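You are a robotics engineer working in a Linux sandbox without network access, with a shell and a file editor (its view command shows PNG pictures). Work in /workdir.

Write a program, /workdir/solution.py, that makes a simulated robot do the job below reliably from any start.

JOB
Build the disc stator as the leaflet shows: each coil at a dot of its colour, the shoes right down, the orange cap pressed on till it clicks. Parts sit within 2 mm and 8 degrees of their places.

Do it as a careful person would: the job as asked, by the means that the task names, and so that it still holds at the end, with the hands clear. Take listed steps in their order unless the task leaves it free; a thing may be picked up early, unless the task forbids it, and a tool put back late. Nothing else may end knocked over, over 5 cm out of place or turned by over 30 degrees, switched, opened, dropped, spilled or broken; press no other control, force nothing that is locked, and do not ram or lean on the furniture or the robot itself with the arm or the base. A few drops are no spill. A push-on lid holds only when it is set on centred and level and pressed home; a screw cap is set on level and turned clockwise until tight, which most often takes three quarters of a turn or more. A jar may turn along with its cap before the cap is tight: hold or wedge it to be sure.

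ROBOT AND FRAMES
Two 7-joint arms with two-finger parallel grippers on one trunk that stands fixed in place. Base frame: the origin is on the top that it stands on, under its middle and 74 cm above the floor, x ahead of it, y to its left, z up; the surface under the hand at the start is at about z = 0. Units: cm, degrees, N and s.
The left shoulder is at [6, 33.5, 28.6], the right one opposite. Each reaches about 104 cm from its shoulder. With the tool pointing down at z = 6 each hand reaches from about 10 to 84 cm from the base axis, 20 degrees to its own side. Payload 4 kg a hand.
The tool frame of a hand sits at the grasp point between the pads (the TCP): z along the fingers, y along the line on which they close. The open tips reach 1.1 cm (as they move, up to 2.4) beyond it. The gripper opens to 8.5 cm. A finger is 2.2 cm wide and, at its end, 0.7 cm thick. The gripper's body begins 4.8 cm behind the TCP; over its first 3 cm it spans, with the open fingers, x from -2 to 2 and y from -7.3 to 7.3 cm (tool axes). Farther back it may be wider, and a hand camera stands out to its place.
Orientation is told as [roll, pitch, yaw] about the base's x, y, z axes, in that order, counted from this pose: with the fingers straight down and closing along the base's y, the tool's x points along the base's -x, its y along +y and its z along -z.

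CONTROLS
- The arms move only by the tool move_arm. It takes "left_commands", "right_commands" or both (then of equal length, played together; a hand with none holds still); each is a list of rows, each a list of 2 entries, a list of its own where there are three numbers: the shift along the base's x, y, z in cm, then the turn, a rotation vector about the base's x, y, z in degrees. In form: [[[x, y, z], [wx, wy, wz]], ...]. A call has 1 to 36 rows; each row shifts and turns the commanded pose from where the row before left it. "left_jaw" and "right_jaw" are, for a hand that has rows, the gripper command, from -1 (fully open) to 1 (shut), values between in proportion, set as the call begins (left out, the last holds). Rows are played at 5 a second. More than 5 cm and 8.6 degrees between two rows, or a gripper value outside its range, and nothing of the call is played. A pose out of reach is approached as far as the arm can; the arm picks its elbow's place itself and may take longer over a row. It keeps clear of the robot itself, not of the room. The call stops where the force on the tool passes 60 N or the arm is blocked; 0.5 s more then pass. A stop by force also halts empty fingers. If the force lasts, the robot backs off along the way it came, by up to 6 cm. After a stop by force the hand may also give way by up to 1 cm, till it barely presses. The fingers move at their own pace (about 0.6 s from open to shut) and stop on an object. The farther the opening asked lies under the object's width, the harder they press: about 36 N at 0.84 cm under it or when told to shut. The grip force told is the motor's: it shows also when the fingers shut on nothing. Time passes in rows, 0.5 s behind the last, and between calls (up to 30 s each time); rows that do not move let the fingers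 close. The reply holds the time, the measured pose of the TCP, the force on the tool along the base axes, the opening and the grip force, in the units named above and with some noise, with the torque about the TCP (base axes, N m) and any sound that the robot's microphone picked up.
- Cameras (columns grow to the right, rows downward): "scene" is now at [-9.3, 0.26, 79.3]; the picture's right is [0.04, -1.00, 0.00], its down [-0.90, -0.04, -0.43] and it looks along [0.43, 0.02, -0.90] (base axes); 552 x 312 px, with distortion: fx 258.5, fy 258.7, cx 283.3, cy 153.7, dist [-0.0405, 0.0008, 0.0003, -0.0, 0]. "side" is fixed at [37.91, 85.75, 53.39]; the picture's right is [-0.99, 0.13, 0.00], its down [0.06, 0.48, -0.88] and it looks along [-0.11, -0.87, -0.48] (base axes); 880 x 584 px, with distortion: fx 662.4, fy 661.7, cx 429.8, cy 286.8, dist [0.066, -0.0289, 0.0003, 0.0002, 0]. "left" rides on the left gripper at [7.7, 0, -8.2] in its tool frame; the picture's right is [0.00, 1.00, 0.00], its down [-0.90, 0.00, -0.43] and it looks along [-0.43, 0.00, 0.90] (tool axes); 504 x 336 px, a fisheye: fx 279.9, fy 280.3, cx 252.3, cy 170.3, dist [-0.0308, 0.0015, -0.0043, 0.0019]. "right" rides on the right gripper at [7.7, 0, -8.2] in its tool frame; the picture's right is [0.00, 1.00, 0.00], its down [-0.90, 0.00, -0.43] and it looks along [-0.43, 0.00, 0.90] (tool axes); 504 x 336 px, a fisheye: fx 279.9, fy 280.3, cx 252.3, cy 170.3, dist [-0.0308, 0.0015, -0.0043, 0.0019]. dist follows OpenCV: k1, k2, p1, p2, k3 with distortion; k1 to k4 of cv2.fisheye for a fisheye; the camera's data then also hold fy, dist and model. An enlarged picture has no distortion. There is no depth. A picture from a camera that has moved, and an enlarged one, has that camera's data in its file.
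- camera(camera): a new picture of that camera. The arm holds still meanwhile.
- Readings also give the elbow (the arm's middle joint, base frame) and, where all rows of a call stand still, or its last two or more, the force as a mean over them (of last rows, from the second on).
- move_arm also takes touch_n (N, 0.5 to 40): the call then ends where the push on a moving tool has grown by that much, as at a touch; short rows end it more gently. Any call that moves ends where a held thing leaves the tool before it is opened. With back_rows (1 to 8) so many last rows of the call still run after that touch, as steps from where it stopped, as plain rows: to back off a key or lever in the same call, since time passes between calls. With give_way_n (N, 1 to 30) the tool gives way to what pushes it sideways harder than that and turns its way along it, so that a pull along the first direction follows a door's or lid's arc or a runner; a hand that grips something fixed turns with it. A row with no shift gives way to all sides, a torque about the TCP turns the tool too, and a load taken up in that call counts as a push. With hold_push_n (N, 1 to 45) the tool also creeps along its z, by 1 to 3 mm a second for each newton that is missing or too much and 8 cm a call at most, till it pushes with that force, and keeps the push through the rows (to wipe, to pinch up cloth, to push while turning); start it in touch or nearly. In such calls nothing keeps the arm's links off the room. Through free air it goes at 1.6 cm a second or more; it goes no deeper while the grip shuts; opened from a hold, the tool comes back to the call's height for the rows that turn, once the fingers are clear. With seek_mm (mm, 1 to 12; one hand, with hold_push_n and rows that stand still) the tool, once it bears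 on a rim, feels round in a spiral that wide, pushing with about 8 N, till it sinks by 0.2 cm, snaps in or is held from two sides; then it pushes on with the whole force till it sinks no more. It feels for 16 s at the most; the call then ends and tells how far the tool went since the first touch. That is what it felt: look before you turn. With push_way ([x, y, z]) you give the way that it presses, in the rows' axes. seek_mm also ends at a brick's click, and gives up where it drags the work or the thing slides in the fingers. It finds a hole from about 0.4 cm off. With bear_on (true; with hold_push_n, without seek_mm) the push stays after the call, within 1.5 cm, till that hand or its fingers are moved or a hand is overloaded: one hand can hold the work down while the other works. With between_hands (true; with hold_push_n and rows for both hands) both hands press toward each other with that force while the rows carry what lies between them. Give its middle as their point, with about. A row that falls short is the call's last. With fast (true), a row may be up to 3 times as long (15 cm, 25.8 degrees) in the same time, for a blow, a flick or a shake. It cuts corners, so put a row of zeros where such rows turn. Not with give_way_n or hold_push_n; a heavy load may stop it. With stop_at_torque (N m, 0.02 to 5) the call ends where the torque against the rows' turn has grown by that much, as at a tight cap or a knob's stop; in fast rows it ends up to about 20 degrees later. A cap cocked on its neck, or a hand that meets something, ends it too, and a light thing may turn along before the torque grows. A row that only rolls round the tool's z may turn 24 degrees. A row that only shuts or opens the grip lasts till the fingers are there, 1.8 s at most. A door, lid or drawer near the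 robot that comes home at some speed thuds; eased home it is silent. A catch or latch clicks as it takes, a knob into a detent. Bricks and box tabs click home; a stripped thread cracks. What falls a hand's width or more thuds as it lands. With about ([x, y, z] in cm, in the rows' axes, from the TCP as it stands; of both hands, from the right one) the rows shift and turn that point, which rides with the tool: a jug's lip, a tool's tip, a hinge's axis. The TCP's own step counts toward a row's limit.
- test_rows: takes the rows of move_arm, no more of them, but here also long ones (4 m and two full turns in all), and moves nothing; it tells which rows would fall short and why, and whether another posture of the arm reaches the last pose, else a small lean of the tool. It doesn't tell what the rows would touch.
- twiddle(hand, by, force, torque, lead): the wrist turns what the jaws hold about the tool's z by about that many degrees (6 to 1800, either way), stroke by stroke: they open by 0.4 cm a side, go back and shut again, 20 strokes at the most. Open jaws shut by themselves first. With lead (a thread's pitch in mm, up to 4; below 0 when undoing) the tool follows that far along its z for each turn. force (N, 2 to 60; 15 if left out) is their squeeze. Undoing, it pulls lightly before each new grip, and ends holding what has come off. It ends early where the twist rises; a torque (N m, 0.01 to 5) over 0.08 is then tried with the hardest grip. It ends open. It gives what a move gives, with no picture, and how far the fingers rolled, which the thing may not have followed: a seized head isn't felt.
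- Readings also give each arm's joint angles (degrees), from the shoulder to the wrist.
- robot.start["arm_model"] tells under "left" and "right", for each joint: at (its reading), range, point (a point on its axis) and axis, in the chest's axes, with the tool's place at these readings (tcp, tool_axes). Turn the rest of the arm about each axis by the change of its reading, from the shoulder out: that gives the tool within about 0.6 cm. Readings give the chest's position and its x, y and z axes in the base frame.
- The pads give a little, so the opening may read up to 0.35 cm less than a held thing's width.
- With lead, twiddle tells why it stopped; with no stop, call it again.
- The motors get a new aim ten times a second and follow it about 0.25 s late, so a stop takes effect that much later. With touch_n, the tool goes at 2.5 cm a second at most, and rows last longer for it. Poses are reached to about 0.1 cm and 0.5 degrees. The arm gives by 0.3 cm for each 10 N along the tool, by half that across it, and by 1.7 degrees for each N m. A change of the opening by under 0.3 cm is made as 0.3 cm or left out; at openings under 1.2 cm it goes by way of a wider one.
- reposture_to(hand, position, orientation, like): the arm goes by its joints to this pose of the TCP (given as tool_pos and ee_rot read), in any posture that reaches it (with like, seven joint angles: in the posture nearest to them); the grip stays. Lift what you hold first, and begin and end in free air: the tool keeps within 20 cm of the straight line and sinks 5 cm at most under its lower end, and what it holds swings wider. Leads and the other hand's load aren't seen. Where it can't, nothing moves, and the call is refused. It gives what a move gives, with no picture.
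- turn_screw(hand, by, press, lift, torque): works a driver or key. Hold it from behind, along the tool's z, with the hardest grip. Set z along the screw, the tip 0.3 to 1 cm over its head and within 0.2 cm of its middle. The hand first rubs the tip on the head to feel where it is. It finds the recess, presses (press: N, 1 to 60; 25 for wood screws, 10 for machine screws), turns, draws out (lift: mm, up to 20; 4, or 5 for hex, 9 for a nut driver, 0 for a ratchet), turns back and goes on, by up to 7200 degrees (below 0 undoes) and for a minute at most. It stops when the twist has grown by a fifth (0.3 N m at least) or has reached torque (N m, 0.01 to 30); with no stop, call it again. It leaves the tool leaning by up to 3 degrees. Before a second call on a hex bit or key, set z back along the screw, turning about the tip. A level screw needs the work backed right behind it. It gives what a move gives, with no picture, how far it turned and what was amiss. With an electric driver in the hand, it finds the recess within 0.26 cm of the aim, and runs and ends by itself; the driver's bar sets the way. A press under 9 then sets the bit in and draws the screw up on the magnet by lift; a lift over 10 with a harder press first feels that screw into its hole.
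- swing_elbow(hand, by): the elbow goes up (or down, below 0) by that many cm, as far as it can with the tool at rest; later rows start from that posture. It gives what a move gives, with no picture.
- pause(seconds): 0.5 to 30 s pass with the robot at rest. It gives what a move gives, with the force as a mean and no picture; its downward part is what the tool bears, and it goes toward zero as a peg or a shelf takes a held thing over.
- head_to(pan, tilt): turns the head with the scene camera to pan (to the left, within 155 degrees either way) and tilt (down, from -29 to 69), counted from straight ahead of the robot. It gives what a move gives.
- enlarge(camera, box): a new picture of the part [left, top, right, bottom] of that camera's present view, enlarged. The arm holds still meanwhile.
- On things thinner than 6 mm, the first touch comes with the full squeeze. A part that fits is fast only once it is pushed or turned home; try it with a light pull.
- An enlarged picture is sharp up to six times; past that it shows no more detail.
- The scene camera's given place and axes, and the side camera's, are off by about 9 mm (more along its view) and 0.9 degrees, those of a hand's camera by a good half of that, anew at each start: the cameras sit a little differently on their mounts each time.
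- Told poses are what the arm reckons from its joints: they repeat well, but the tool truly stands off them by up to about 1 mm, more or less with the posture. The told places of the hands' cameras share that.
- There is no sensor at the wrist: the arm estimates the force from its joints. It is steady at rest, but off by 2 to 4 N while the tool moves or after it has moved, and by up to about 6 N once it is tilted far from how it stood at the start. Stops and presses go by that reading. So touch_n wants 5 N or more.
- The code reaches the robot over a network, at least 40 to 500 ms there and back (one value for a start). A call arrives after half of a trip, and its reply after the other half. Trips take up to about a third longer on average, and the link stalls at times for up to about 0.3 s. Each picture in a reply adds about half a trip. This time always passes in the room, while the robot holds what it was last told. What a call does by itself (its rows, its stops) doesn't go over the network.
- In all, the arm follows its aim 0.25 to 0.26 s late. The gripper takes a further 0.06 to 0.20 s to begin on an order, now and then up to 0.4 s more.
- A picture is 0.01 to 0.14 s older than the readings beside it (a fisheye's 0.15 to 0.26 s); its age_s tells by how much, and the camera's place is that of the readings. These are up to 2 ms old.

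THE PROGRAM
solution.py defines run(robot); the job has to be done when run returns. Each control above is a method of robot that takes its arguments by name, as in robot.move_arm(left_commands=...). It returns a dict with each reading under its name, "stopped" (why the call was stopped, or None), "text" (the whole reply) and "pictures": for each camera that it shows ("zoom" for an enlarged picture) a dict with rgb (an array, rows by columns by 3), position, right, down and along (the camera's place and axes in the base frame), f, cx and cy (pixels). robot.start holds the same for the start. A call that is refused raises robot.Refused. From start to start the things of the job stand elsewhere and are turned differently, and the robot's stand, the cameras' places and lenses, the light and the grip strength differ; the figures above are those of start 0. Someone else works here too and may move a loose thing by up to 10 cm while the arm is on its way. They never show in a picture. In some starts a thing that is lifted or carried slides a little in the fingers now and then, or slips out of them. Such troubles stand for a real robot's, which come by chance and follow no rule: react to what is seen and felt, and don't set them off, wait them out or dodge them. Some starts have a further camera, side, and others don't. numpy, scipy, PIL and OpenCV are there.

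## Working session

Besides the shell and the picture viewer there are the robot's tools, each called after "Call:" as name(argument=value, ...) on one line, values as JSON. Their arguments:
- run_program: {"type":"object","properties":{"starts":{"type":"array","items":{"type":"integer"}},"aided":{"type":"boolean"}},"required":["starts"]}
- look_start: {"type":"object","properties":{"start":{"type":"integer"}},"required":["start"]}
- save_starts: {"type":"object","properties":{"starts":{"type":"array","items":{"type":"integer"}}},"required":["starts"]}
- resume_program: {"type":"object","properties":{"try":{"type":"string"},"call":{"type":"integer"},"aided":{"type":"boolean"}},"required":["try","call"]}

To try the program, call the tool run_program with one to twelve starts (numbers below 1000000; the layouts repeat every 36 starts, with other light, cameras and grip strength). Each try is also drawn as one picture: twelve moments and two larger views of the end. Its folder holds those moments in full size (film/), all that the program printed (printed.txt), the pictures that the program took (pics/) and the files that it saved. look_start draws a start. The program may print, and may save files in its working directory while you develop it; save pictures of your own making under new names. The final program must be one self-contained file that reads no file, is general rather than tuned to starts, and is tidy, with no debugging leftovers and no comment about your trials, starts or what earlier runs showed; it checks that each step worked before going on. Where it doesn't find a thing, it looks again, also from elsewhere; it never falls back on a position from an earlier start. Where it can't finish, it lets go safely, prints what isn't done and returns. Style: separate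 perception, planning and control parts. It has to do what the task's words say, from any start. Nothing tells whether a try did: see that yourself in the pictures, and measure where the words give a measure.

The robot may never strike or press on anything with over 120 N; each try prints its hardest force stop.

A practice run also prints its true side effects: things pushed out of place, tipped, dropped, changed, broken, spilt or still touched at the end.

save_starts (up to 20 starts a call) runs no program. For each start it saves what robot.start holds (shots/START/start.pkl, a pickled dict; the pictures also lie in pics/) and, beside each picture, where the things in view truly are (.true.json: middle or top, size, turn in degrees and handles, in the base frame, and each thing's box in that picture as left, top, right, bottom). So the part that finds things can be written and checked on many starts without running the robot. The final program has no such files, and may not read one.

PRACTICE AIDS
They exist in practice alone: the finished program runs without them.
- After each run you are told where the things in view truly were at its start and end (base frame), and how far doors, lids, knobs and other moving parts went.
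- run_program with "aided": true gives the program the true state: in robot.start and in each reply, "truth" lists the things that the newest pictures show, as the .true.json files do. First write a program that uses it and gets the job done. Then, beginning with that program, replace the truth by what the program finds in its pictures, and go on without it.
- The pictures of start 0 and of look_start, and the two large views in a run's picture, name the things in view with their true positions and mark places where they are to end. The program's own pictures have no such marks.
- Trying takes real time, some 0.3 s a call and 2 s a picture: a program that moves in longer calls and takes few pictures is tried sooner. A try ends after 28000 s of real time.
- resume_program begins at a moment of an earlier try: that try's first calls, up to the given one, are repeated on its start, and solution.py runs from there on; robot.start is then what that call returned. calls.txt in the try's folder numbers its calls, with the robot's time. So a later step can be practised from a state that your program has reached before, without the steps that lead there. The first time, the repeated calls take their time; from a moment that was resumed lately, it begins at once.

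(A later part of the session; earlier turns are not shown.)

```bash
cd /workdir && cat src/s0* src/s1* src/s2*
```

```text
"""Builds the disc stator: disc, six coils, six pole shoes, connection ring, lock cap.

The parts are found with the head and hand cameras and measured by fitting their
outlines to the pictures. Each is taken from above, aligned with the yoke in one
picture that shows both, lowered by touch and checked. A part that lies badly is
first stood upright on a free spot. Units are cm, degrees and N; poses are 4 x 4.
"""
import contextlib
import itertools
from dataclasses import dataclass
from functools import cached_property, partial

import cv2
import numpy as np
from scipy.optimize import least_squares
from scipy.spatial import Delaunay
from scipy.spatial.transform import Rotation

# =============================================================================
# Geometry
# =============================================================================

X, Y, Z = np.eye(3)
TOOL_DOWN = np.diag([-1.0, 1.0, -1.0])
HANDS = ("left", "right")


def turn(axis, degrees):
    """Rotation matrices about a unit axis, for one angle or an array of them."""
    angle = np.radians(np.asarray(degrees, float))[..., None, None]
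    k = np.cross(np.eye(3), np.asarray(axis, float))
    return np.eye(3) + np.sin(angle) * k + (1 - np.cos(angle)) * (k @ k)


def spin(vector):
    """Rotation matrices of rotation vectors."""
    return Rotation.from_rotvec(vector, degrees=True).as_matrix()


def spin_of(rotation):
    """Rotation vectors of rotation matrices."""
    return Rotation.from_matrix(rotation).as_rotvec(degrees=True)


def make_pose(position=(0, 0, 0), rotation=np.eye(3)):
    position = np.asarray(position, float)
    pose = np.zeros(np.broadcast_shapes(position.shape[:-1], rotation.shape[:-2]) + (4, 4))
    pose[..., :3, :3], pose[..., :3, 3], pose[..., 3, 3] = rotation, position, 1
    return pose


def flat_pose(x, y, z=0.0, yaw=0.0):
    return make_pose((x, y, z), turn(Z, yaw))


def shifted(pose, shift):
    """The pose moved along the base axes."""
    return make_pose(pose[..., :3, 3] + shift, pose[..., :3, :3])


def inverse(pose):
    return np.linalg.inv(pose)


def carry(pose, points):
    """Points given in the pose's frame, told in the frame around it."""
    return points @ np.swapaxes(pose[..., :3, :3], -1, -2) + pose[..., None, :3, 3]


def unit(vector):
    return vector / np.maximum(np.linalg.norm(vector, axis=-1, keepdims=True), 1e-9)


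def wrap(degrees):
    return (degrees + 180) % 360 - 180


def yaw_of(pose):
    return np.degrees(np.arctan2(pose[..., 1, 0], pose[..., 0, 0]))


def tilt_of(pose):
    return np.degrees(np.arccos(np.clip(pose[..., 2, 2], -1, 1)))


def distance(a, b):
    """Distance between two poses or points, seen from above."""
    a, b = (np.asarray(v)[:2, 3] if np.ndim(v) == 2 else np.asarray(v)[:2] for v in (a, b))
    return float(np.linalg.norm(a - b))


def angle_between(a, b):
    return float(np.linalg.norm(spin_of(a[:3, :3] @ b[:3, :3].T)))


def grid(reach, step):
    """Level shifts that cover a round patch."""
    line = np.arange(-np.floor(reach / step), np.floor(reach / step) + 1) * step
    shifts = np.array([(x, y, 0.0) for x in line for y in line])
    return shifts[np.linalg.norm(shifts, axis=1) <= reach + 1e-6]


# =============================================================================
# The things of the job
# =============================================================================

FLANK = 24.0            # slant of the flanks of teeth, coils and shoes
TOOTH_RADIUS = 4.2
TOOTH_TOP = 3.9
POST_TOP = 5.3
PLATE_TOP = 1.4
DOT_RADIUS = 6.6
TRAY_TOP = 1.6
TRAY_FLOOR = 0.4
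SLOTS = [flat_pose(0, 0, 0, 60 * k) @ flat_pose(TOOTH_RADIUS, 0) for k in range(6)]
COIL_COLOURS = ("red", "yellow", "blue")
# Kinds of lines: an edge, an edge that has others close beside it, the middle of a copper track.
PLAIN, CROWDED, TRACK = range(3)


def circle(radius, corners=24):
    return radius * turn(Z, np.arange(corners) * 360 / corners)[:, :2, 0]


def oblong(half_x, half_y):
    return np.array([(1, -1), (1, 1), (-1, 1), (-1, -1)]) * (half_x, half_y)


def wedge(half_depth, half_width, corner):
    """A trapezoid with round corners and its wide side toward +x."""
    slant = np.radians(FLANK)
    outline = []
    for x, first, last, count in ((1, 0, 90 + FLANK, 6), (-1, 90 + FLANK, 180, 4)):
        x *= half_depth - corner
        y = half_width + x * np.tan(slant) - corner / np.cos(slant)
        outline.append((x, y) + corner * turn(Z, np.linspace(first, last, count))[:, :2, 0])
    half = np.vstack(outline)
    return np.vstack([half, half[::-1] * (1, -1)])


def placed(outline, pose):
    return outline @ pose[:2, :2].T + pose[:2, 3]


def along_outline(outline, step):
    """Evenly spread points of a counter-clockwise outline, and its outward normals there."""
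    sides = np.roll(outline, -1, 0) - outline
    ends = np.cumsum(np.linalg.norm(sides, axis=1))
    count = max(8, round(ends[-1] / step))
    at = (np.arange(count) + 0.5) * ends[-1] / count
    k = np.searchsorted(ends, at)
    way = unit(sides[k])
    return outline[k] + sides[k] - way * (ends[k] - at)[:, None], way[:, ::-1] * (1, -1)


def clip_rays(normals, offsets, start, way):
    """The stretch of each ray start + t * way that lies behind all the planes."""
    room, rate = offsets - start @ normals.T, way @ normals.T
    t = room / np.where(np.abs(rate) < 1e-9, 1e-9, rate)
    return np.where(rate < -1e-9, t, -np.inf).max(-1), np.where(rate < -1e-9, np.inf, t).min(-1)


def walls(outline):
    normals = unit(np.roll(outline, -1, 0) - outline)[:, ::-1] * (1, -1)
    return normals, (normals * outline).sum(1)


@dataclass
class Prism:
    """An upright block with a convex outline and convex holes."""
    outline: np.ndarray
    bottom: float
    top: float
    holes: tuple = ()
    foot: bool = True       # whether its lower edges show
    head: bool = True       # whether its upper edges show
    sides: bool = False     # whether the contours of its wall show
    bevel: float = 0.0
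    coat: str = ""          # the paint of its wall, where that and its top differ from the rest
    kind: int = PLAIN       # of its outer edges

    def rims(self):
        """Its level edges that show: outline, whether their wall faces outward, height, way of their face."""
        for shows, z, up in ((self.head, self.top, 1), (self.foot, self.bottom, -1)):
            if shows:
                yield self.outline, 1, z - self.bevel * (up > 0), up
                yield from ((hole, -1, z, up) for hole in self.holes)

    def edges(self, step):
        """Rows of: point, direction, the normals of its two faces, how plain it is when both show, its kind."""
        for outline, outward, z, up in self.rims():
            for point, (x, y) in zip(*along_outline(outline, step)):
                yield *point, z, -y, x, 0, outward * x, outward * y, 0, 0, 0, up, 0.4, self.kind if outward > 0 else PLAIN
        normals = walls(self.outline)[0]
        for z in np.arange(self.bottom + step, self.top - step / 2, step) if self.sides else ():
            for corner, after, before in zip(self.outline, normals, np.roll(normals, 1, 0)):
                yield *corner, z, 0, 0, 1, *after, 0, *before, 0, 0.0, PLAIN

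    def skin(self, paint, inset):
        """Rows of: a point on one of its faces, the normal there, the paint there."""
        for point, normal in zip(*along_outline(self.outline, 0.5)):
            if self.head and not self.coat:
                yield (*(point - inset * normal), self.top), Z, paint
            if self.foot:
                yield (*(point - inset * normal), self.bottom), -Z, paint
            yield (*point, (self.top + self.bottom) / 2), (*(0.5 * min(1, self.top - self.bottom) * normal), 0), \
                self.coat or paint

    def blocks(self, start, way):
        """Whether rays of unit direction run through its material."""
        near, far = clip_rays(*walls(self.outline), start[..., :2], way[..., :2])
        heights = np.array([self.top - self.bevel, -self.bottom])
        low, high = clip_rays(np.array([Z, -Z]), heights, start, way)
        near, far = np.maximum(np.maximum(near, low), 0), np.minimum(far, high)
        depth = far - near
        for hole in self.holes:
            low, high = clip_rays(*walls(hole), start[..., :2], way[..., :2])
            depth = depth - np.maximum(np.minimum(far, high) - np.maximum(near, low), 0)
        return depth > 0.02


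@dataclass(eq=False)
class Shape:
    """A rigid thing; its frame stands under its middle when it is upright."""
    name: str
    paint: str
    prisms: list
    step: float = 0.25              # spacing of the edge points
    period: float = 360.0           # the turn after which it looks the same; 0 if round
    marks: tuple = ()               # flat outlines, each with its height
    tracks: tuple = ()              # the middle lines of copper tracks, likewise
    topples: tuple = ()             # other ways to lie: (direction, angle) of the tilt
    pinch: float = 0.0              # height down to which the finger tips take it
    grip: Prism = None              # where they take it, if not by its first prism
    reversible: bool = False        # whether it is the same upside down

    def __post_init__(self):
        rows = [row for prism in self.prisms for row in prism.edges(self.step)]
        for lines, step, kind in ((self.marks, self.step / 2, PLAIN), (self.tracks, self.step * 2, TRACK)):
            rows += [(*point, z, -y, x, 0, *Z, *Z, 1, kind)
                     for outline, z in lines for point, (x, y) in zip(*along_outline(outline, step))]
        self.points, self.tangents, *self.faces, traits = np.split(np.array(rows, float), [3, 6, 9, 12], 1)
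        self.crease, self.kinds = traits.T
        skin = [row for prism in self.prisms for row in prism.skin(self.paint, 0.8 * min(self.step, 1))]
        self.skin, self.skin_normals, self.skin_paints = map(np.array, zip(*skin))
        self.corners = np.array([(*c, z) for p in self.prisms for c in p.outline for z in (p.bottom, p.top)])
        self.grip = self.grip or self.prisms[0]
        self.widest = max(self.grip, *self.prisms, key=lambda prism: prism.outline.max())
        self.half = np.abs(self.corners).max(0)[:2]
        self.inner = np.linalg.norm(self.points[:, :2], axis=1) < min(1.5, 0.87 * self.half.min())
        self.height = self.corners[:, 2].max()
        self.middle = Z * self.height / 2
        self.radius = np.linalg.norm(self.corners - self.middle, axis=1).max()

    def blocks(self, start, way):
        return np.any([prism.blocks(start, way) for prism in self.prisms], axis=0)

    def edge_weights(self, eye):
        """How plainly each edge point shows from eyes in its own frame: 0 hidden, 1 on its contour."""
        way = unit(eye[..., None, :] - self.points)
        one, other = ((way * normals).sum(-1) > 0 for normals in self.faces)
        weights = np.where(one & other, self.crease, 1.0) * (one | other)
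        facing = np.nonzero(weights)
        weights[facing] *= ~self.blocks(self.points[facing[-1]], way[facing])
        return weights

    def lying(self, rotation, x, y, floor=0.0):
        """Its poses with these rotations, on a floor, with its middle over a point."""
        low = (self.corners @ np.swapaxes(rotation, -1, -2))[..., 2].min(-1)
        position = (x, y, floor) - (rotation @ self.middle) * (1, 1, 0) - low[..., None] * Z
        return make_pose(position, rotation)

    def tilted(self, directions, angle, step):
        """Its rotations with a tilt toward some of its own directions, at all yaws."""
        yaws = turn(Z, np.arange(0, 360 if self.period or angle < 180 else 1, step))
        return np.concatenate([yaws @ turn(turn(Z, direction) @ Y, angle) for direction in directions])

    @cached_property
    def rests(self):
        """For each way in which it can rest, the upright first: its rotations, finely enough for a first match."""
        upright = turn(Z, np.arange(0, max(self.period, 1), min(12.0, 36.0 / self.radius)))
        return [upright] + [self.tilted([direction], angle, 12) for direction, angle in self.topples]

    @cached_property
    def leanings(self):
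        """The same for the ways in which it may lean on other things."""
        angles = (14,) if self.radius > 5 else (18, 36, 54, 72) if self.reversible else (18, 36, 72, 90, 115, 150)
        return [self.tilted(np.arange(0, max(self.period, 1), 45), angle, 18) for angle in angles]


SHOE_PLATE = wedge(1.32, 1.8, 0.905)
SIDES = (0, 90 + FLANK, 180, 270 - FLANK)

YOKE = Shape("yoke", "plain", [
    Prism(circle(6.98, 48), 0.6, PLATE_TOP, foot=False),
    Prism(circle(0.955), PLATE_TOP, POST_TOP, foot=False, bevel=0.08),
    *[Prism(placed(wedge(0.89, 1.277, 0.52), slot), PLATE_TOP, TOOTH_TOP,
            (placed(wedge(0.533, 0.888, 0.18), slot),), foot=False, bevel=0.03) for slot in SLOTS]],
    step=0.4, period=60,
    marks=[(circle(0.375) + DOT_RADIUS * slot[:2, 0], PLATE_TOP) for slot in SLOTS])
NEST = Shape("nest", "plain", [Prism(oblong(7.85, 8.7), 0, 0.6, foot=False)], step=1.0, period=180,
             marks=[(circle(6.98, 48), PLATE_TOP)])
COVER = Shape("stator's room", "plain", [Prism(circle(7.5), 0, 4.0)], step=5)
TRAY = Shape("tray", "beige", [Prism(oblong(5.7, 8.4), 0, TRAY_TOP), Prism(oblong(5.7, 9.9), 0, TRAY_FLOOR)],
             step=1.0, marks=[(SHOE_PLATE + (x, y), 2.1) for x in (-2.55, 3.45) for y in (-5.5, 0, 5.5)])
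DISC = Shape("insulating disc", "plain", [
    Prism(circle(1.49), 0.25, 1.4, (circle(0.985),), foot=False),
    Prism(circle(6.05, 48), 0, 0.25, [placed(wedge(0.933, 1.326, 0.563), slot) for slot in SLOTS], foot=False)],
    step=0.4, period=60, pinch=0.55)
FLANGE, BORE = wedge(1.62, 2.08, 1.25), (wedge(0.968, 1.387, 0.624),)
COILS = {colour: Shape(f"{colour} coil", colour, [
    Prism(FLANGE, 2.0, 2.2, BORE, foot=False), Prism(FLANGE, 0, 0.2, BORE, head=False),
    Prism(wedge(1.52, 1.97, 1.15), 0.2, 2.0, BORE, foot=False, head=False, sides=True, coat="orange")],
    topples=[(side, 90) for side in SIDES[:3]], pinch=1.25, grip=Prism(FLANGE, 0, 2.2), reversible=True)
    for colour in COIL_COLOURS}
SHOE = Shape("pole shoe", "grey", [
    Prism(SHOE_PLATE, 1.16, 1.8, sides=True, bevel=0.09), Prism(wedge(0.47, 0.82, 0.03), 0, 1.16, sides=True)],
    topples=[(side, 52) for side in SIDES] + [(0, 180)], pinch=1.2)
RING = Shape("connection ring", "green", [
    Prism(circle(1.41), 0.1, 1.3, (circle(1.0),), foot=False, sides=True),
    Prism(circle(2.41, 48), 0, 0.25, (circle(1.03),), coat="green", kind=CROWDED)],
    step=0.2, period=0, tracks=[(circle(radius, 48), 0.26) for radius in (1.64, 1.91, 2.18)],
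    topples=[(0, 180)], pinch=0.65)
CAP = Shape("lock cap", "orange", [
    Prism(circle(1.455), 0, 1.2, (circle(0.97),), head=False, sides=True),
    Prism(circle(1.31), 1.2, 1.5, foot=False, bevel=0.04)],
    step=0.2, period=0, topples=[(0, 90), (0, 180)], pinch=0.6, grip=Prism(circle(1.44), 0, 1.5))
PARTS = [DISC, *COILS.values(), SHOE, RING, CAP]
< truncated lines 329-411 >
... 11, 0.45), "orange": (22, 9, 0.6), "yellow": (45, 12, 0.55), "green": (140, 40, 0.3),
        "blue": (216, 18, 0.42), "beige": (45, 30, 0.08)}


def likeness(rgb, paint):
    """How much each colour of an array looks like a paint, from 0 to 1."""
    hsv = cv2.cvtColor(np.asarray(rgb, np.float32).reshape(-1, 1, 3), cv2.COLOR_RGB2HSV)
    hue, saturation, value = hsv.reshape(np.shape(rgb)).T
    if paint == "plain":
        return np.clip((0.5 - saturation) / 0.15, 0, 1).T
    if paint == "grey":
        return (np.clip((0.19 - saturation) / 0.07, 0, 1) * np.interp(value, (28, 46, 190, 230), (0, 1, 1, 0))).T
    middle, spread, least = HUES[paint]
    like = np.clip(2 - 1.5 * np.abs(wrap(hue - middle)) / spread, 0, 1)
    like *= np.clip(0.5 + 2.5 * (saturation / least - 1), 0, 1) * np.clip(value / 15 - 1, 0, 1)
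    return like.T


def tint_of(picture):
    """A camera's colour cast, from a picture that mostly shows the grey table."""
    rgb = np.asarray(picture["rgb"], np.float32).reshape(-1, 3) + 1
    return np.median(rgb / rgb.mean(1, keepdims=True), axis=0)


def edge_field(colours):
    """Two maps whose product with (cos 2a, sin 2a) tells how plainly a sharp edge faces the direction a."""
    def slopes(blur):
        smooth = cv2.GaussianBlur(colours, (0, 0), blur)
        return np.array([cv2.Sobel(smooth, cv2.CV_32F, k, 1 - k, scale=1 / 8) for k in (1, 0)])

    fine = slopes(0.6)
    (xx, yy), xy = np.square(fine).sum(3), (fine[0] * fine[1]).sum(2)
    energy = xx + yy + 1e-6
    sharp = np.minimum(energy, np.square(fine - slopes(3.0)).sum((0, 3)))
    grain = np.clip(np.percentile(sharp[::3, ::3], 30), 0.1, 4)
    strength = sharp / (sharp + 9 * grain) / energy
    return np.dstack([(xx - yy) * strength, 2 * xy * strength]).astype(np.float32)


def doubled(ways):
    """The (cos 2a, sin 2a) of unit vectors."""
    return np.stack([ways[..., 0] ** 2 - ways[..., 1] ** 2, 2 * ways[..., 0] * ways[..., 1]], -1)


def sample(image, pixels):
    pixels = np.clip(pixels, -1e4, 1e4).astype(np.float32)
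    values = cv2.remap(image, pixels.reshape(len(pixels), -1, 2), None, cv2.INTER_LINEAR,
                       borderMode=cv2.BORDER_REPLICATE)
    return values.reshape(*pixels.shape[:-1], -1)


class View:
    """A picture and the camera that took it."""

    def __init__(self, picture, tint, correction=np.eye(4), tool=None, screens=(), away=np.inf):
        axes = Rotation.from_matrix(np.transpose([picture[k] for k in ("right", "down", "along")]))
        self.told = make_pose(picture["position"], axes.as_matrix())
        self.pose = correction @ self.told
        rgb = np.asarray(picture["rgb"], np.float32) / tint
        shrink = min(1.0, FINEST * away / picture["f"])
        self.size = np.rint(np.array(rgb.shape[1::-1]) * shrink).astype(int)
        self.rgb = cv2.GaussianBlur(cv2.resize(rgb, self.size, interpolation=cv2.INTER_AREA), (0, 0), 0.7)
        shrink = self.size / rgb.shape[1::-1]
        self.focal = shrink * (picture["f"], picture.get("fy", picture["f"]))
        self.centre = shrink * (picture["cx"] + 0.5, picture["cy"] + 0.5) - 0.5
        self.fisheye = picture.get("model") == "fisheye"
        self.dist = np.asarray(picture.get("dist", np.zeros(5)))
        self.tool = tool            # the pose of the hand that carries the camera
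        self.screens = screens      # that hand's fingers

    @property
    def eye(self):
        return self.pose[:3, 3]

    @cached_property
    def edges(self):
        return edge_field(self.rgb)

    def bend(self, flat):
        """The lens's effect on ideal picture coordinates."""
        r = np.maximum(np.linalg.norm(flat, axis=-1, keepdims=True), 1e-9)
        if self.fisheye:
            angle = np.arctan(r)
            return flat * angle / r * np.polyval([*self.dist[3::-1], 1], angle ** 2)
        return flat * np.polyval([self.dist[1], self.dist[0], 1], np.minimum(r, 2.5) ** 2)

    def project(self, points):
        local = (points - self.eye) @ self.pose[:3, :3]
        return self.bend(local[..., :2] / np.maximum(local[..., 2:], 1e-3)) * self.focal + self.centre

    def on_level(self, pixels, z):
        """Where the rays through pixels meet a level plane."""
        bent = flat = (np.asarray(pixels, float) - self.centre) / self.focal
        for _ in range(30):
            flat = flat + bent - self.bend(flat)
        rays = np.concatenate([flat, np.ones_like(flat[..., :1])], -1) @ self.pose[:3, :3].T
        return self.eye + rays * (z - self.eye[2]) / np.minimum(rays[..., 2:], -1e-3)

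    def shows(self, points, border=3):
        pixels = self.project(points)
        return np.all((pixels > border) & (pixels < self.size - 1 - border), axis=-1)

    def clear(self, points, others=()):
        """Which points are in the picture and not behind a finger or one of the other things."""
        clear = self.shows(points)
        for thing in (*self.screens, *others):
            clear &= ~thing.hides(points, self.eye)
        return clear

    def scale(self, point):
        """Pixels to a centimetre at a point."""
        return self.focal[0] / np.linalg.norm(point - self.eye)

    def colours(self, pixels):
        return sample(self.rgb, pixels)

    def plan_view(self, centre, half, cell):
        """The picture laid on the level plane through centre: colours and points, x along the columns."""
        line = np.arange(-half, half + 1) * cell
        points = centre + np.stack([*np.meshgrid(line, line), np.zeros((len(line),) * 2)], -1)
        blur = 0.45 * np.sqrt(max((cell * self.scale(centre)) ** 2 - 1, 0.1))
        return sample(cv2.GaussianBlur(self.rgb, (0, 0), blur), self.project(points)), points

    def copper(self, pixels, normals):
        """How much redder each place is than the places to either side."""
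        here, *beside = (self.colours(pixels + shift * normals) for shift in (0, -2.5, 2.5))
        return (here - np.mean(beside, axis=0)) @ (1, -1, 0)

    def edges_near(self, pixels, normals, reach, tracks):
        """The plainest edge or track along each normal: how far off it lies, and its strength from 0 to 1."""
        steps = np.arange(-reach - 1.5, reach + 1.6, 0.5)
        line = pixels[:, None] + steps[:, None] * normals[:, None]
        aside = (normals[:, ::-1] * (1, -1))[:, None]
        profile = np.mean([self.colours(line + k * aside) for k in (-1.5, 0, 1.5)], axis=0)
        slope, steps = np.linalg.norm(profile[:, 2:] - profile[:, :-2], axis=2), steps[1:-1]
        if tracks.any():
            slope[tracks] = np.maximum(self.copper(line[tracks, 1:-1], normals[tracks, None]), 0)
        low, peak, high = slope[:, :-2], slope[:, 1:-1], slope[:, 2:]
        strength = peak / (peak + 5) * ((peak >= low) & (peak > high))
        offsets = steps[1:-1] + 0.25 * (low - high) / np.minimum(low - 2 * peak + high, -1e-6)
        best = np.argmax(strength ** 2 * np.exp(-0.5 * (steps[1:-1] / reach) ** 2), axis=1)
        rows = np.arange(len(pixels))
        return np.clip(offsets[rows, best], -reach - 1, reach + 1), strength[rows, best]


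@dataclass
class Trace:
    """A thing's edge points, and where one picture shows them."""
    view: View
    points: np.ndarray      # in the thing's frame
    pixels: np.ndarray
    normals: np.ndarray
    weights: np.ndarray

    def misses(self, pose):
        return ((self.view.project(carry(pose, self.points)) - self.pixels) * self.normals).sum(1)


def outline_in(view, thing, others):
    """The edge points of a thing that a view should show: indices, weights, pixels, normals there."""
    shape, pose = thing.shape, thing.pose
    points = carry(pose, shape.points)
    weights = shape.edge_weights(carry(inverse(pose), view.eye[None])[0]) * view.clear(points, others)
    seen = np.flatnonzero(weights)
    pixels = view.project(points[seen])
    way = unit(view.project(points[seen] + 0.01 * shape.tangents[seen] @ pose[:3, :3].T) - pixels)
    return seen, weights[seen], pixels, way[:, ::-1] * (1, -1)


def trace(view, thing, others, reach):
    seen, weights, pixels, normals = outline_in(view, thing, others)
    kinds = thing.shape.kinds[seen]
    offsets, strength = view.edges_near(pixels, normals, reach, kinds == TRACK) if len(seen) else np.zeros((2, 0))
    if reach > max(1.5, 0.11 * view.scale(thing.middle)):
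        weights *= kinds == PLAIN
    return Trace(view, thing.shape.points[seen], pixels + offsets[:, None] * normals, normals, weights * strength)


def fit(views, thing, slack, others=(), axes=np.eye(3), reach=0.3):
    """The thing, moved so that its edges meet those in the pictures.

    slack tells how far it may plausibly shift along and turn about the axes.
    """
    def moved(change):
        rotation = spin(axes @ change[3:])
        return make_pose(thing.middle + axes @ change[:3], rotation) @ shifted(thing.pose, -thing.middle)

    change, nudges = np.zeros(6), np.diag([0.01] * 3 + [0.2] * 3)
    stiffness = np.diag(1 / np.square(slack))
    if not thing.shape.period:
        axis = thing.pose[:3, 2] @ axes
        stiffness[3:, 3:] += 100 * np.outer(axis, axis)
    for share in (1.0, 0.7, 0.45, 0.3, 0.15, 0.0):
        now = Thing(thing.shape, moved(change))
        reaches = [max(1.5, share * reach * view.scale(now.middle)) for view in views]
        traces = [trace(view, now, others, pixels) for view, pixels in zip(views, reaches)]
        weights = np.concatenate([t.weights for t in traces])
        noise = np.concatenate([np.full(len(t.weights), 0.4 * pixels) for t, pixels in zip(traces, reaches)])

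        def misses(change):
            return np.concatenate([t.misses(moved(change)) for t in traces]) / noise

        slopes = np.transpose([(misses(change + nudge) - misses(change)) / nudge.sum() for nudge in nudges])
        for _ in range(4):
            miss = misses(change)
            weighted = slopes.T * (0.25 * weights / (1 + miss ** 2))
            change = change - np.linalg.solve(weighted @ slopes + stiffness, weighted @ miss + stiffness @ change)
    found = Thing(thing.shape, moved(change))
    scores, amounts = np.transpose([support(view, found, others) for view in views])
    found.score, found.evidence = scores.min(), scores @ np.sqrt(amounts)
    return found


def support(view, thing, others=()):
    """How well a picture bears out a thing's edges, from 0 to 1, and how much of them it shows.

    A small thing has to be borne out on all sides, in all directions, and by its inner lines too.
    """
    seen, weights, pixels, normals = outline_in(view, thing, others)
    if len(seen) < 10:
        return 0.0, 0.0
    play = max(0.7, 0.035 * view.scale(thing.middle))
    places = pixels[:, None] + np.array([-play, 0, play])[:, None] * normals[:, None]
    along = (normals[:, ::-1] * (1, -1))[:, None]
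    field = np.mean([sample(view.edges, places + k * along) for k in (-1.5, 0, 1.5)], axis=0)
    agreement = (field * doubled(normals)[:, None]).sum(2).max(1)
    tracks = (thing.shape.kinds[seen] == TRACK) * (view.scale(thing.middle) > 16)
    agreement[tracks] = np.clip(view.copper(pixels, normals) / 10, 0, 1)[tracks]
    score = agreement @ weights / weights.sum()
    if thing.shape.radius < 5:
        ways = turn(Z, np.arange(0, 360, 30))[:, :2, 0]
        for sectors in (np.maximum(ways @ unit(pixels - view.project(thing.middle)).T, 0), ways @ normals.T):
            sectors = sectors ** 6 * weights + 1e-9
            levels = np.maximum(sectors @ agreement / sectors.sum(1), 0)
            score = min(score, 1 / np.average(1 / (levels + 0.15), weights=np.sqrt(sectors.sum(1))) - 0.15)
        inner = thing.shape.inner[seen] * (thing.shape is not SHOE or tilt_of(thing.pose) > 135)
        for group in (inner * weights, tracks * weights):
            if group.sum() > 4:
                score = min(score, 0.12 + agreement @ group / group.sum())
    whole = thing.shape.edge_weights(carry(inverse(thing.pose), view.eye[None])[0]).sum()
    return score * min(1, weights.sum() / (0.6 * whole)), weights.sum()


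def painted(view, thing, others=()):
    """The share of a thing's faces that has the right paint."""
    shape = thing.shape
    points, normals = carry(thing.pose, shape.skin), shape.skin_normals @ thing.pose[:3, :3].T
    weights = np.maximum((unit(view.eye - points) * normals).sum(1), 0) * view.clear(points, [thing, *others])
    colours = view.colours(view.project(points))
    like = sum(likeness(colours, paint) * (shape.skin_paints == paint) for paint in set(shape.skin_paints))
    own = shape.skin_paints == shape.paint
    return float(min(like @ weights / (weights.sum() + 0.01), 2 * (like * own) @ weights / (own @ weights + 0.01)))


def smoothness(view, thing):
    """How free a thing's picture is of edges that are not its own, from 0 to 1."""
    pixels = outline_in(view, thing, ())[2]
    if len(pixels) < 10:
        return 0.0
    centre = view.project(thing.middle)
    inside = np.concatenate([centre + share * (pixels - centre) for share in (0.2, 0.4, 0.6, 0.8)])
    apart = np.linalg.norm(inside[:, None] - pixels, axis=2).min(1) > 2 + 0.15 * view.scale(thing.middle)
    strength = np.linalg.norm(sample(view.edges, inside), axis=1)
    return float(1 - np.square(strength) @ apart / (apart.sum() + 10))


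def guesses(view, shape, centre, reach, rotations, floor, count):
    """The poses near a point, in the given rotations, whose edges best match a picture."""
    centre = np.array([*centre[:2], floor + shape.height / 2])
    cell = max(1.0 / view.scale(centre), shape.radius / 30)
    poses = shape.lying(rotations, *centre[:2], floor)
    weights = shape.edge_weights(carry(inverse(poses), view.eye[None])[:, 0])

    def laid_flat(points):
        rays = carry(poses, points) - view.eye
        return (view.eye + rays * (centre[2] - view.eye[2]) / rays[..., 2:] - centre)[..., :2] / cell

    flat = laid_flat(shape.points)
    way = unit(laid_flat(shape.points + 0.01 * shape.tangents) - flat)
    facing = -doubled(way) * (weights / np.sqrt(weights.sum(1, keepdims=True)))[..., None]
    half, steps = int(np.abs(flat).max()) + 2, int(reach / cell) + 1
    colours, points = view.plan_view(centre, half + steps, cell)
    field = cv2.GaussianBlur(edge_field(colours), (0, 0), 0.8) * view.shows(points)[..., None]
    best, which = np.full((2 * steps + 1,) * 2, -1.0, np.float32), np.zeros((2 * steps + 1,) * 2, int)
    for k, spots in enumerate(np.rint(flat).astype(int) + half):
        pattern = np.zeros((2 * half + 1, 2 * half + 1, 2), np.float32)
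        np.add.at(pattern, (spots[:, 1], spots[:, 0]), facing[k])
        scores = cv2.matchTemplate(field, pattern, cv2.TM_CCORR)
        which[scores > best] = k
        best = np.maximum(best, scores)
    peaks = np.argwhere(best >= cv2.dilate(best, np.ones((5, 5))))
    peaks = peaks[np.argsort(-best[tuple(peaks.T)])[:count]]
    return [shifted(poses[which[row, column]], ((column - steps) * cell, (row - steps) * cell, 0))
            for row, column in peaks]
```

```bash
cd /workdir && sed -n 225,302p src/s1*; sed -n 1,12p src/s2*
```

```text
    step=0.2, period=0, topples=[(0, 90), (0, 180)], pinch=0.6, grip=Prism(circle(1.44), 0, 1.5))
PARTS = [DISC, *COILS.values(), SHOE, RING, CAP]
NEEDED = {DISC: 1, **dict.fromkeys(COILS.values(), 2), SHOE: 6, RING: 1, CAP: 1}

# The leaflet is a board that leans back from its lower edge, with its face toward -x.
LEAFLET = Shape("leaflet", "plain", [Prism(oblong(15.8, 21.0), -0.3, 0, foot=False)], step=1.5)
LEAFLET_LEAN = make_pose(rotation=turn(Y, -57.0)) @ flat_pose(15.8, 0)


@dataclass(eq=False)
class Thing:
    shape: Shape
    pose: np.ndarray
    score: float = 1.0      # how well the pictures bore it out
    doubt: float = 0.0      # how far off its place may be
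    evidence: float = 0.0   # the score, weighed by how much of it showed
    setbacks: int = 0       # how often the hand has come for it

    @property
    def middle(self):
        return carry(self.pose, self.shape.middle[None])[0]

    @property
    def upright(self):
        return tilt_of(self.pose) < 8

    @property
    def convincing(self):
        return self.score > (0.8 if self.shape is DISC else 0.55)

    def levelled(self, floors):
        """Its pose, set level if it stands upright, and onto the nearest floor if that is near."""
        pose = self.pose
        if self.shape.reversible and tilt_of(pose) > 90:
            pose = pose @ make_pose(rotation=turn(X, 180))
        pose = self.shape.lying(pose[:3, :3] if tilt_of(pose) > 8 else turn(Z, yaw_of(pose)), *self.middle[:2])
        low = self.middle[2] - Thing(self.shape, pose).middle[2]
        floor = min(floors, key=lambda z: abs(z - low), default=low)
        return shifted(pose, Z * (floor if abs(floor - low) < 0.6 else low))

    def hides(self, points, eye):
        local = inverse(self.pose)
        points, eye = carry(local, points), carry(local, eye[None])
        return self.shape.blocks(points, unit(eye - points))


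# =============================================================================
# The hand
# =============================================================================

CAMERA = np.array([7.7, 0.0, -8.2])     # in the tool's frame
HALF_FINGER = 1.1
FINGER = Shape("finger", "plain", [     # from the middle of its tip's inner edge, outward along +y
    Prism(oblong(1.2, 0.42) + (0, 0.37), -3.9, 0.05), Prism(oblong(0.9, 0.7) + (0, 0.7), -3.9, -0.5),
    Prism(oblong(2.0, 2.0) + (0, 1.7), -10, -3.6)], step=2)


def finger_reach(opening):
    """How far the finger tips stand beyond the tool's point."""
    return np.sqrt(5.715 ** 2 - (opening / 2 - 0.63) ** 2) - 3.295


def fingers(tool, opening):
    tip = make_pose((0, opening / 2, finger_reach(opening)))
    return [Thing(FINGER, tool @ flat_pose(0, 0, 0, yaw) @ tip) for yaw in (0, 180)]


def hand_balls(opening):
    """Balls (x, y, z, radius) in the tool's frame that cover the hand and the wrist."""
    y, tip = opening / 2, finger_reach(max(opening - 1.4, 0))
    finger = [(x, y + 0.35, tip - 0.35, 0.35) for x in (-0.75, 0, 0.75)]
    finger += [(x, y + 0.65, tip - back, 0.7) for x in (-0.4, 0.4) for back in (1.3, 2.4, 3.5)]
    finger += [(0, y + 1.6, tip - 5.2, 1.9), (0, 3.4 + 0.21 * opening, -5.5, 2.2), (0, 2.5, -7.5, 3.0)]
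    body = [(0, 0, -z, 4.4) for z in (11, 16, 21, 26, 31)]
    body += [(8.3, 0, -9.4, 2.1), (5.5, 0, -11, 2.0), (4.6, 0, -15.5, 3.2), (-3.8, 0, -9.2, 2.5)]
    return np.vstack([finger, np.array(finger) * (1, -1, 1, 1), body])


# =============================================================================
# Perception: measuring things in pictures
# =============================================================================

FINEST = 27.0       # pixels to a centimetre; finer pictures are shrunk, which evens out their grain
# Paints as: hue, spread of the hue, least saturation.
HUES = {"red": (0, 11, 0.45), "orange": (22, 9, 0.6), "yellow": (45, 12, 0.55), "green": (140, 40, 0.3),
        "blue": (216, 18, 0.42), "beige": (45, 30, 0.08)}


def likeness(rgb, paint):
    """How much each colour of an array looks like a paint, from 0 to 1."""
```

```bash
cd /workdir && cat src/s3*
```

```text
# =============================================================================
# Perception: finding things
# =============================================================================

RESTING = (1.0, 1.0, 0.1, 1.5, 1.5, 10.0)       # slack of a thing on a known floor
LOOSE = (1.0, 1.0, 0.6, 6.0, 6.0, 10.0)         # slack where the floor is not sure
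UNSURE = (1.0, 1.0, 1.0, 3.0, 3.0, 10.0)        # slack where the camera's place is not sure
PROPPED = (1.0, 1.0, 0.8, 12.0, 12.0, 12.0)     # slack of a thing that leans on others


def matches(view, shape, centre, reach, others=(), floors=(0.0,), rests=None, slack=RESTING):
    """Ways in which a thing of this shape may lie near a point, the best first; upright unless rests are given."""
    found = []
    for floor, rotations in itertools.product(floors, rests or shape.rests[:1]):
        upright = rotations is shape.rests[0]
        for pose in guesses(view, shape, centre, reach, rotations, floor, 3 if upright else 2):
            thing = Thing(shape, pose)
            if painted(view, thing, others) > 0.15:
                play = slack if upright else np.maximum(slack, (0, 0, 0, 4, 4, 0))
                found.append(judged([view], fit([view], thing, play, others, reach=0.15 * shape.radius ** 0.8), others))
    return sorted(found, key=credit, reverse=True)


def judged(views, thing, others):
    """The fitted thing, marked down where its faces do not look as they should."""
    grey = thing.shape.paint == "grey"
    looks = np.mean([min(1.0, painted(view, thing, others) / (0.85 if grey else 0.5))
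                     * (smoothness(view, thing) if grey else 1) for view in views]) ** 2
    return Thing(thing.shape, thing.pose, thing.score * looks, evidence=thing.evidence * looks)


def credit(thing):
    return thing.evidence * (1.0 if thing.upright else 0.9)


def refit(view, thing, slack, others, axes):
    """A held thing's pose, also where it has slid or turned in the fingers."""
    slips = [(x, z, tilt) for x in (0, -0.4, 0.4) for z in (0, 0.4, 0.8, -0.4) for tilt in (0, -9, 9, -18, 18)]
    best = None
    for x, z, tilt in sorted(slips, key=lambda slip: abs(slip[0]) + abs(slip[1]) + abs(slip[2]) / 20):
        slip = make_pose(thing.middle + axes @ (x, 0, z), spin(tilt * axes[:, 1]))
        found = fit([view], Thing(thing.shape, slip @ shifted(thing.pose, -thing.middle)), slack, others, axes, 0.35)
        if best is None or found.score > best.score + 0.07:
            best = found
        if best.score > 0.76:
            break
    return best


def enclosure(field, near, far):
    """How well each pixel is enclosed by edges that face it from between two distances."""
    logs = []
    for way in turn(Z, np.arange(0, 360, 30))[:, :2, 0]:
        ray = np.zeros((2 * int(far) + 3,) * 2, np.uint8)
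        cv2.line(ray, *(np.rint(int(far) + 1 + length * way).astype(int) for length in (near, far)), 1)
        facing = cv2.dilate(field @ doubled(way).astype(np.float32), ray)
        logs.append(np.log(np.clip(facing, 0.04, 0.5)))
    return np.exp(np.mean(logs, axis=0))


def blobs(view, shape, centre, radius, others, count, floor=0.0):
    """The likeliest places of a shape within radius of a point: patches of its paint, with edges all round."""
    cell = max(shape.radius / 18, 0.8 / view.scale(centre))
    size = shape.radius / cell
    level = np.array([*centre[:2], floor + 0.7 * shape.height])
    colours, points = view.plan_view(level, int(radius / cell + 1.5 * size), cell)
    paint = likeness(colours, shape.paint) * view.shows(points)
    if shape.paint == "grey":
        field = cv2.GaussianBlur(edge_field(colours), (0, 0), 1.0)
        contrast = enclosure(field, 0.4 * size, size) * cv2.GaussianBlur(paint, (0, 0), 0.25 * size) ** 2
        contrast = cv2.GaussianBlur(contrast, (0, 0), 0.12 * size) - 0.12
    else:
        contrast = cv2.GaussianBlur(paint, (0, 0), 0.5 * size) - cv2.GaussianBlur(paint, (0, 0), 1.1 * size)
    peak = (contrast >= cv2.dilate(contrast, np.ones((int(1.4 * size) | 1,) * 2))) & (contrast > 0.025)
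    places = points[peak][np.argsort(-contrast[peak])]
    places = places[np.linalg.norm(places[:, :2] - centre[:2], axis=1) < radius]
    return places[view.clear(places, others) & view.clear(view.on_level(view.project(places), floor), others)][:count]


def distinct(things):
    """The things that do not overlap a better one, the best first."""
    kept = []
    for thing in sorted(things, key=lambda thing: -thing.score):
        if all(distance(thing.middle, other.middle) > 0.8 * (thing.shape.half.min() + other.shape.half.min())
               for other in kept):
            kept.append(thing)
    return kept


def sightings(view, shape, centre, radius, others=(), count=5, rests=None, slack=RESTING):
    """The things of a shape that a picture shows on the table within radius of a point."""
    if shape.radius > 5:
        return distinct(matches(view, shape, centre, radius, others))
    found = [matches(view, shape, place, 0.6 * shape.radius, others, rests=rests, slack=slack)[:1]
             for place in blobs(view, shape, centre, radius, others, count)]
    return distinct(sum(found, []))


def tiles(pixels, size, zoom=3.3):
    """Overlapping boxes, each to be enlarged, that cover the given pixels of a picture."""
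    box = size / zoom
    low, high = pixels.min(0), pixels.max(0)
    counts = np.ceil((high - low - box) / (0.82 * box)).astype(int) + 1
    lines = [np.clip(np.linspace(low[k], high[k] - box[k], max(1, counts[k])), 0, size[k] - box[k]) for k in (0, 1)]
    corners = [np.array(corner) for corner in itertools.product(*lines)]
    return [(*corner, *(corner + box)) for corner in corners
            if np.all((pixels > corner + 0.1 * box) & (pixels < corner + 0.9 * box), axis=1).sum() > 2]


def find_leaflet(view, nest):
    """The leaflet, which stands near the nest and faces it."""
    poses = np.array([flat_pose(*nest.pose[:2, 3], 0, yaw) @ flat_pose(away, aside) @ LEAFLET_LEAN
                      for yaw in range(0, 360, 3) for away in np.arange(12, 34, 1.5)
                      for aside in np.arange(-12, 13, 1.5)])
    points = carry(poses, LEAFLET.points)
    pixels = view.project(points)
    way = unit(view.project(carry(poses, LEAFLET.points + 0.01 * LEAFLET.tangents)) - pixels)
    columns, rows = np.clip(np.rint(pixels), 0, view.size - 1).astype(int).transpose(2, 0, 1)
    facing = -(cv2.GaussianBlur(view.edges, (0, 0), 1.4)[rows, columns] * doubled(way)).sum(-1)
    scores = (facing * view.shows(points)).mean(1)
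    found = [fit([view], Thing(LEAFLET, pose), (3, 3, 0.3, 0.7, 0.7, 5), reach=1.5)
             for pose in poses[np.argsort(-scores)[:15]]]
    return max(found, key=lambda thing: thing.score)


def dot_colours(views, yoke):
    """The colour of each tooth's dot; there are two of each."""
    dots = carry(yoke.pose, np.array([DOT_RADIUS * slot[:3, 0] + (PLATE_TOP + 0.01) * Z for slot in SLOTS]))
    votes = {colour: sum(likeness(view.colours(view.project(dots)), colour) * view.clear(dots, [yoke])
                         for view in views) for colour in COIL_COLOURS}
    return max(set(itertools.permutations(COIL_COLOURS * 2)),
               key=lambda order: sum(votes[colour][k] for k, colour in enumerate(order)))


def calibrate(views, yokes):
    """How a hand's camera sits off its told place, in the tool's frame, and the yoke's pose.

    Each view comes with the yoke as it was fitted in that view alone.
    """
    first, middle = yokes[0].pose, make_pose(YOKE.middle)
    seen = [yoke.pose @ flat_pose(0, 0, 0, round(wrap(yaw_of(first) - yaw_of(yoke.pose)) / 60) * 60) for yoke in yokes]
    tools = np.array([view.tool for view in views])

    def unpack(x):
        return make_pose(x[:3], spin(x[3:6])), flat_pose(x[6], x[7], 0, x[8])

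    def misses(x):
        mount, pose = unpack(x)
        offsets = inverse(pose @ middle) @ tools @ mount @ inverse(tools) @ seen @ middle
        return np.concatenate([x[:6] / 0.45, *offsets[:, :3, 3] / 0.07, *spin_of(offsets[:, :3, :3]) / (0.5, 0.5, 0.25)])

    return unpack(least_squares(misses, [0] * 6 + [*first[:2, 3], yaw_of(first)], loss="soft_l1").x)
```

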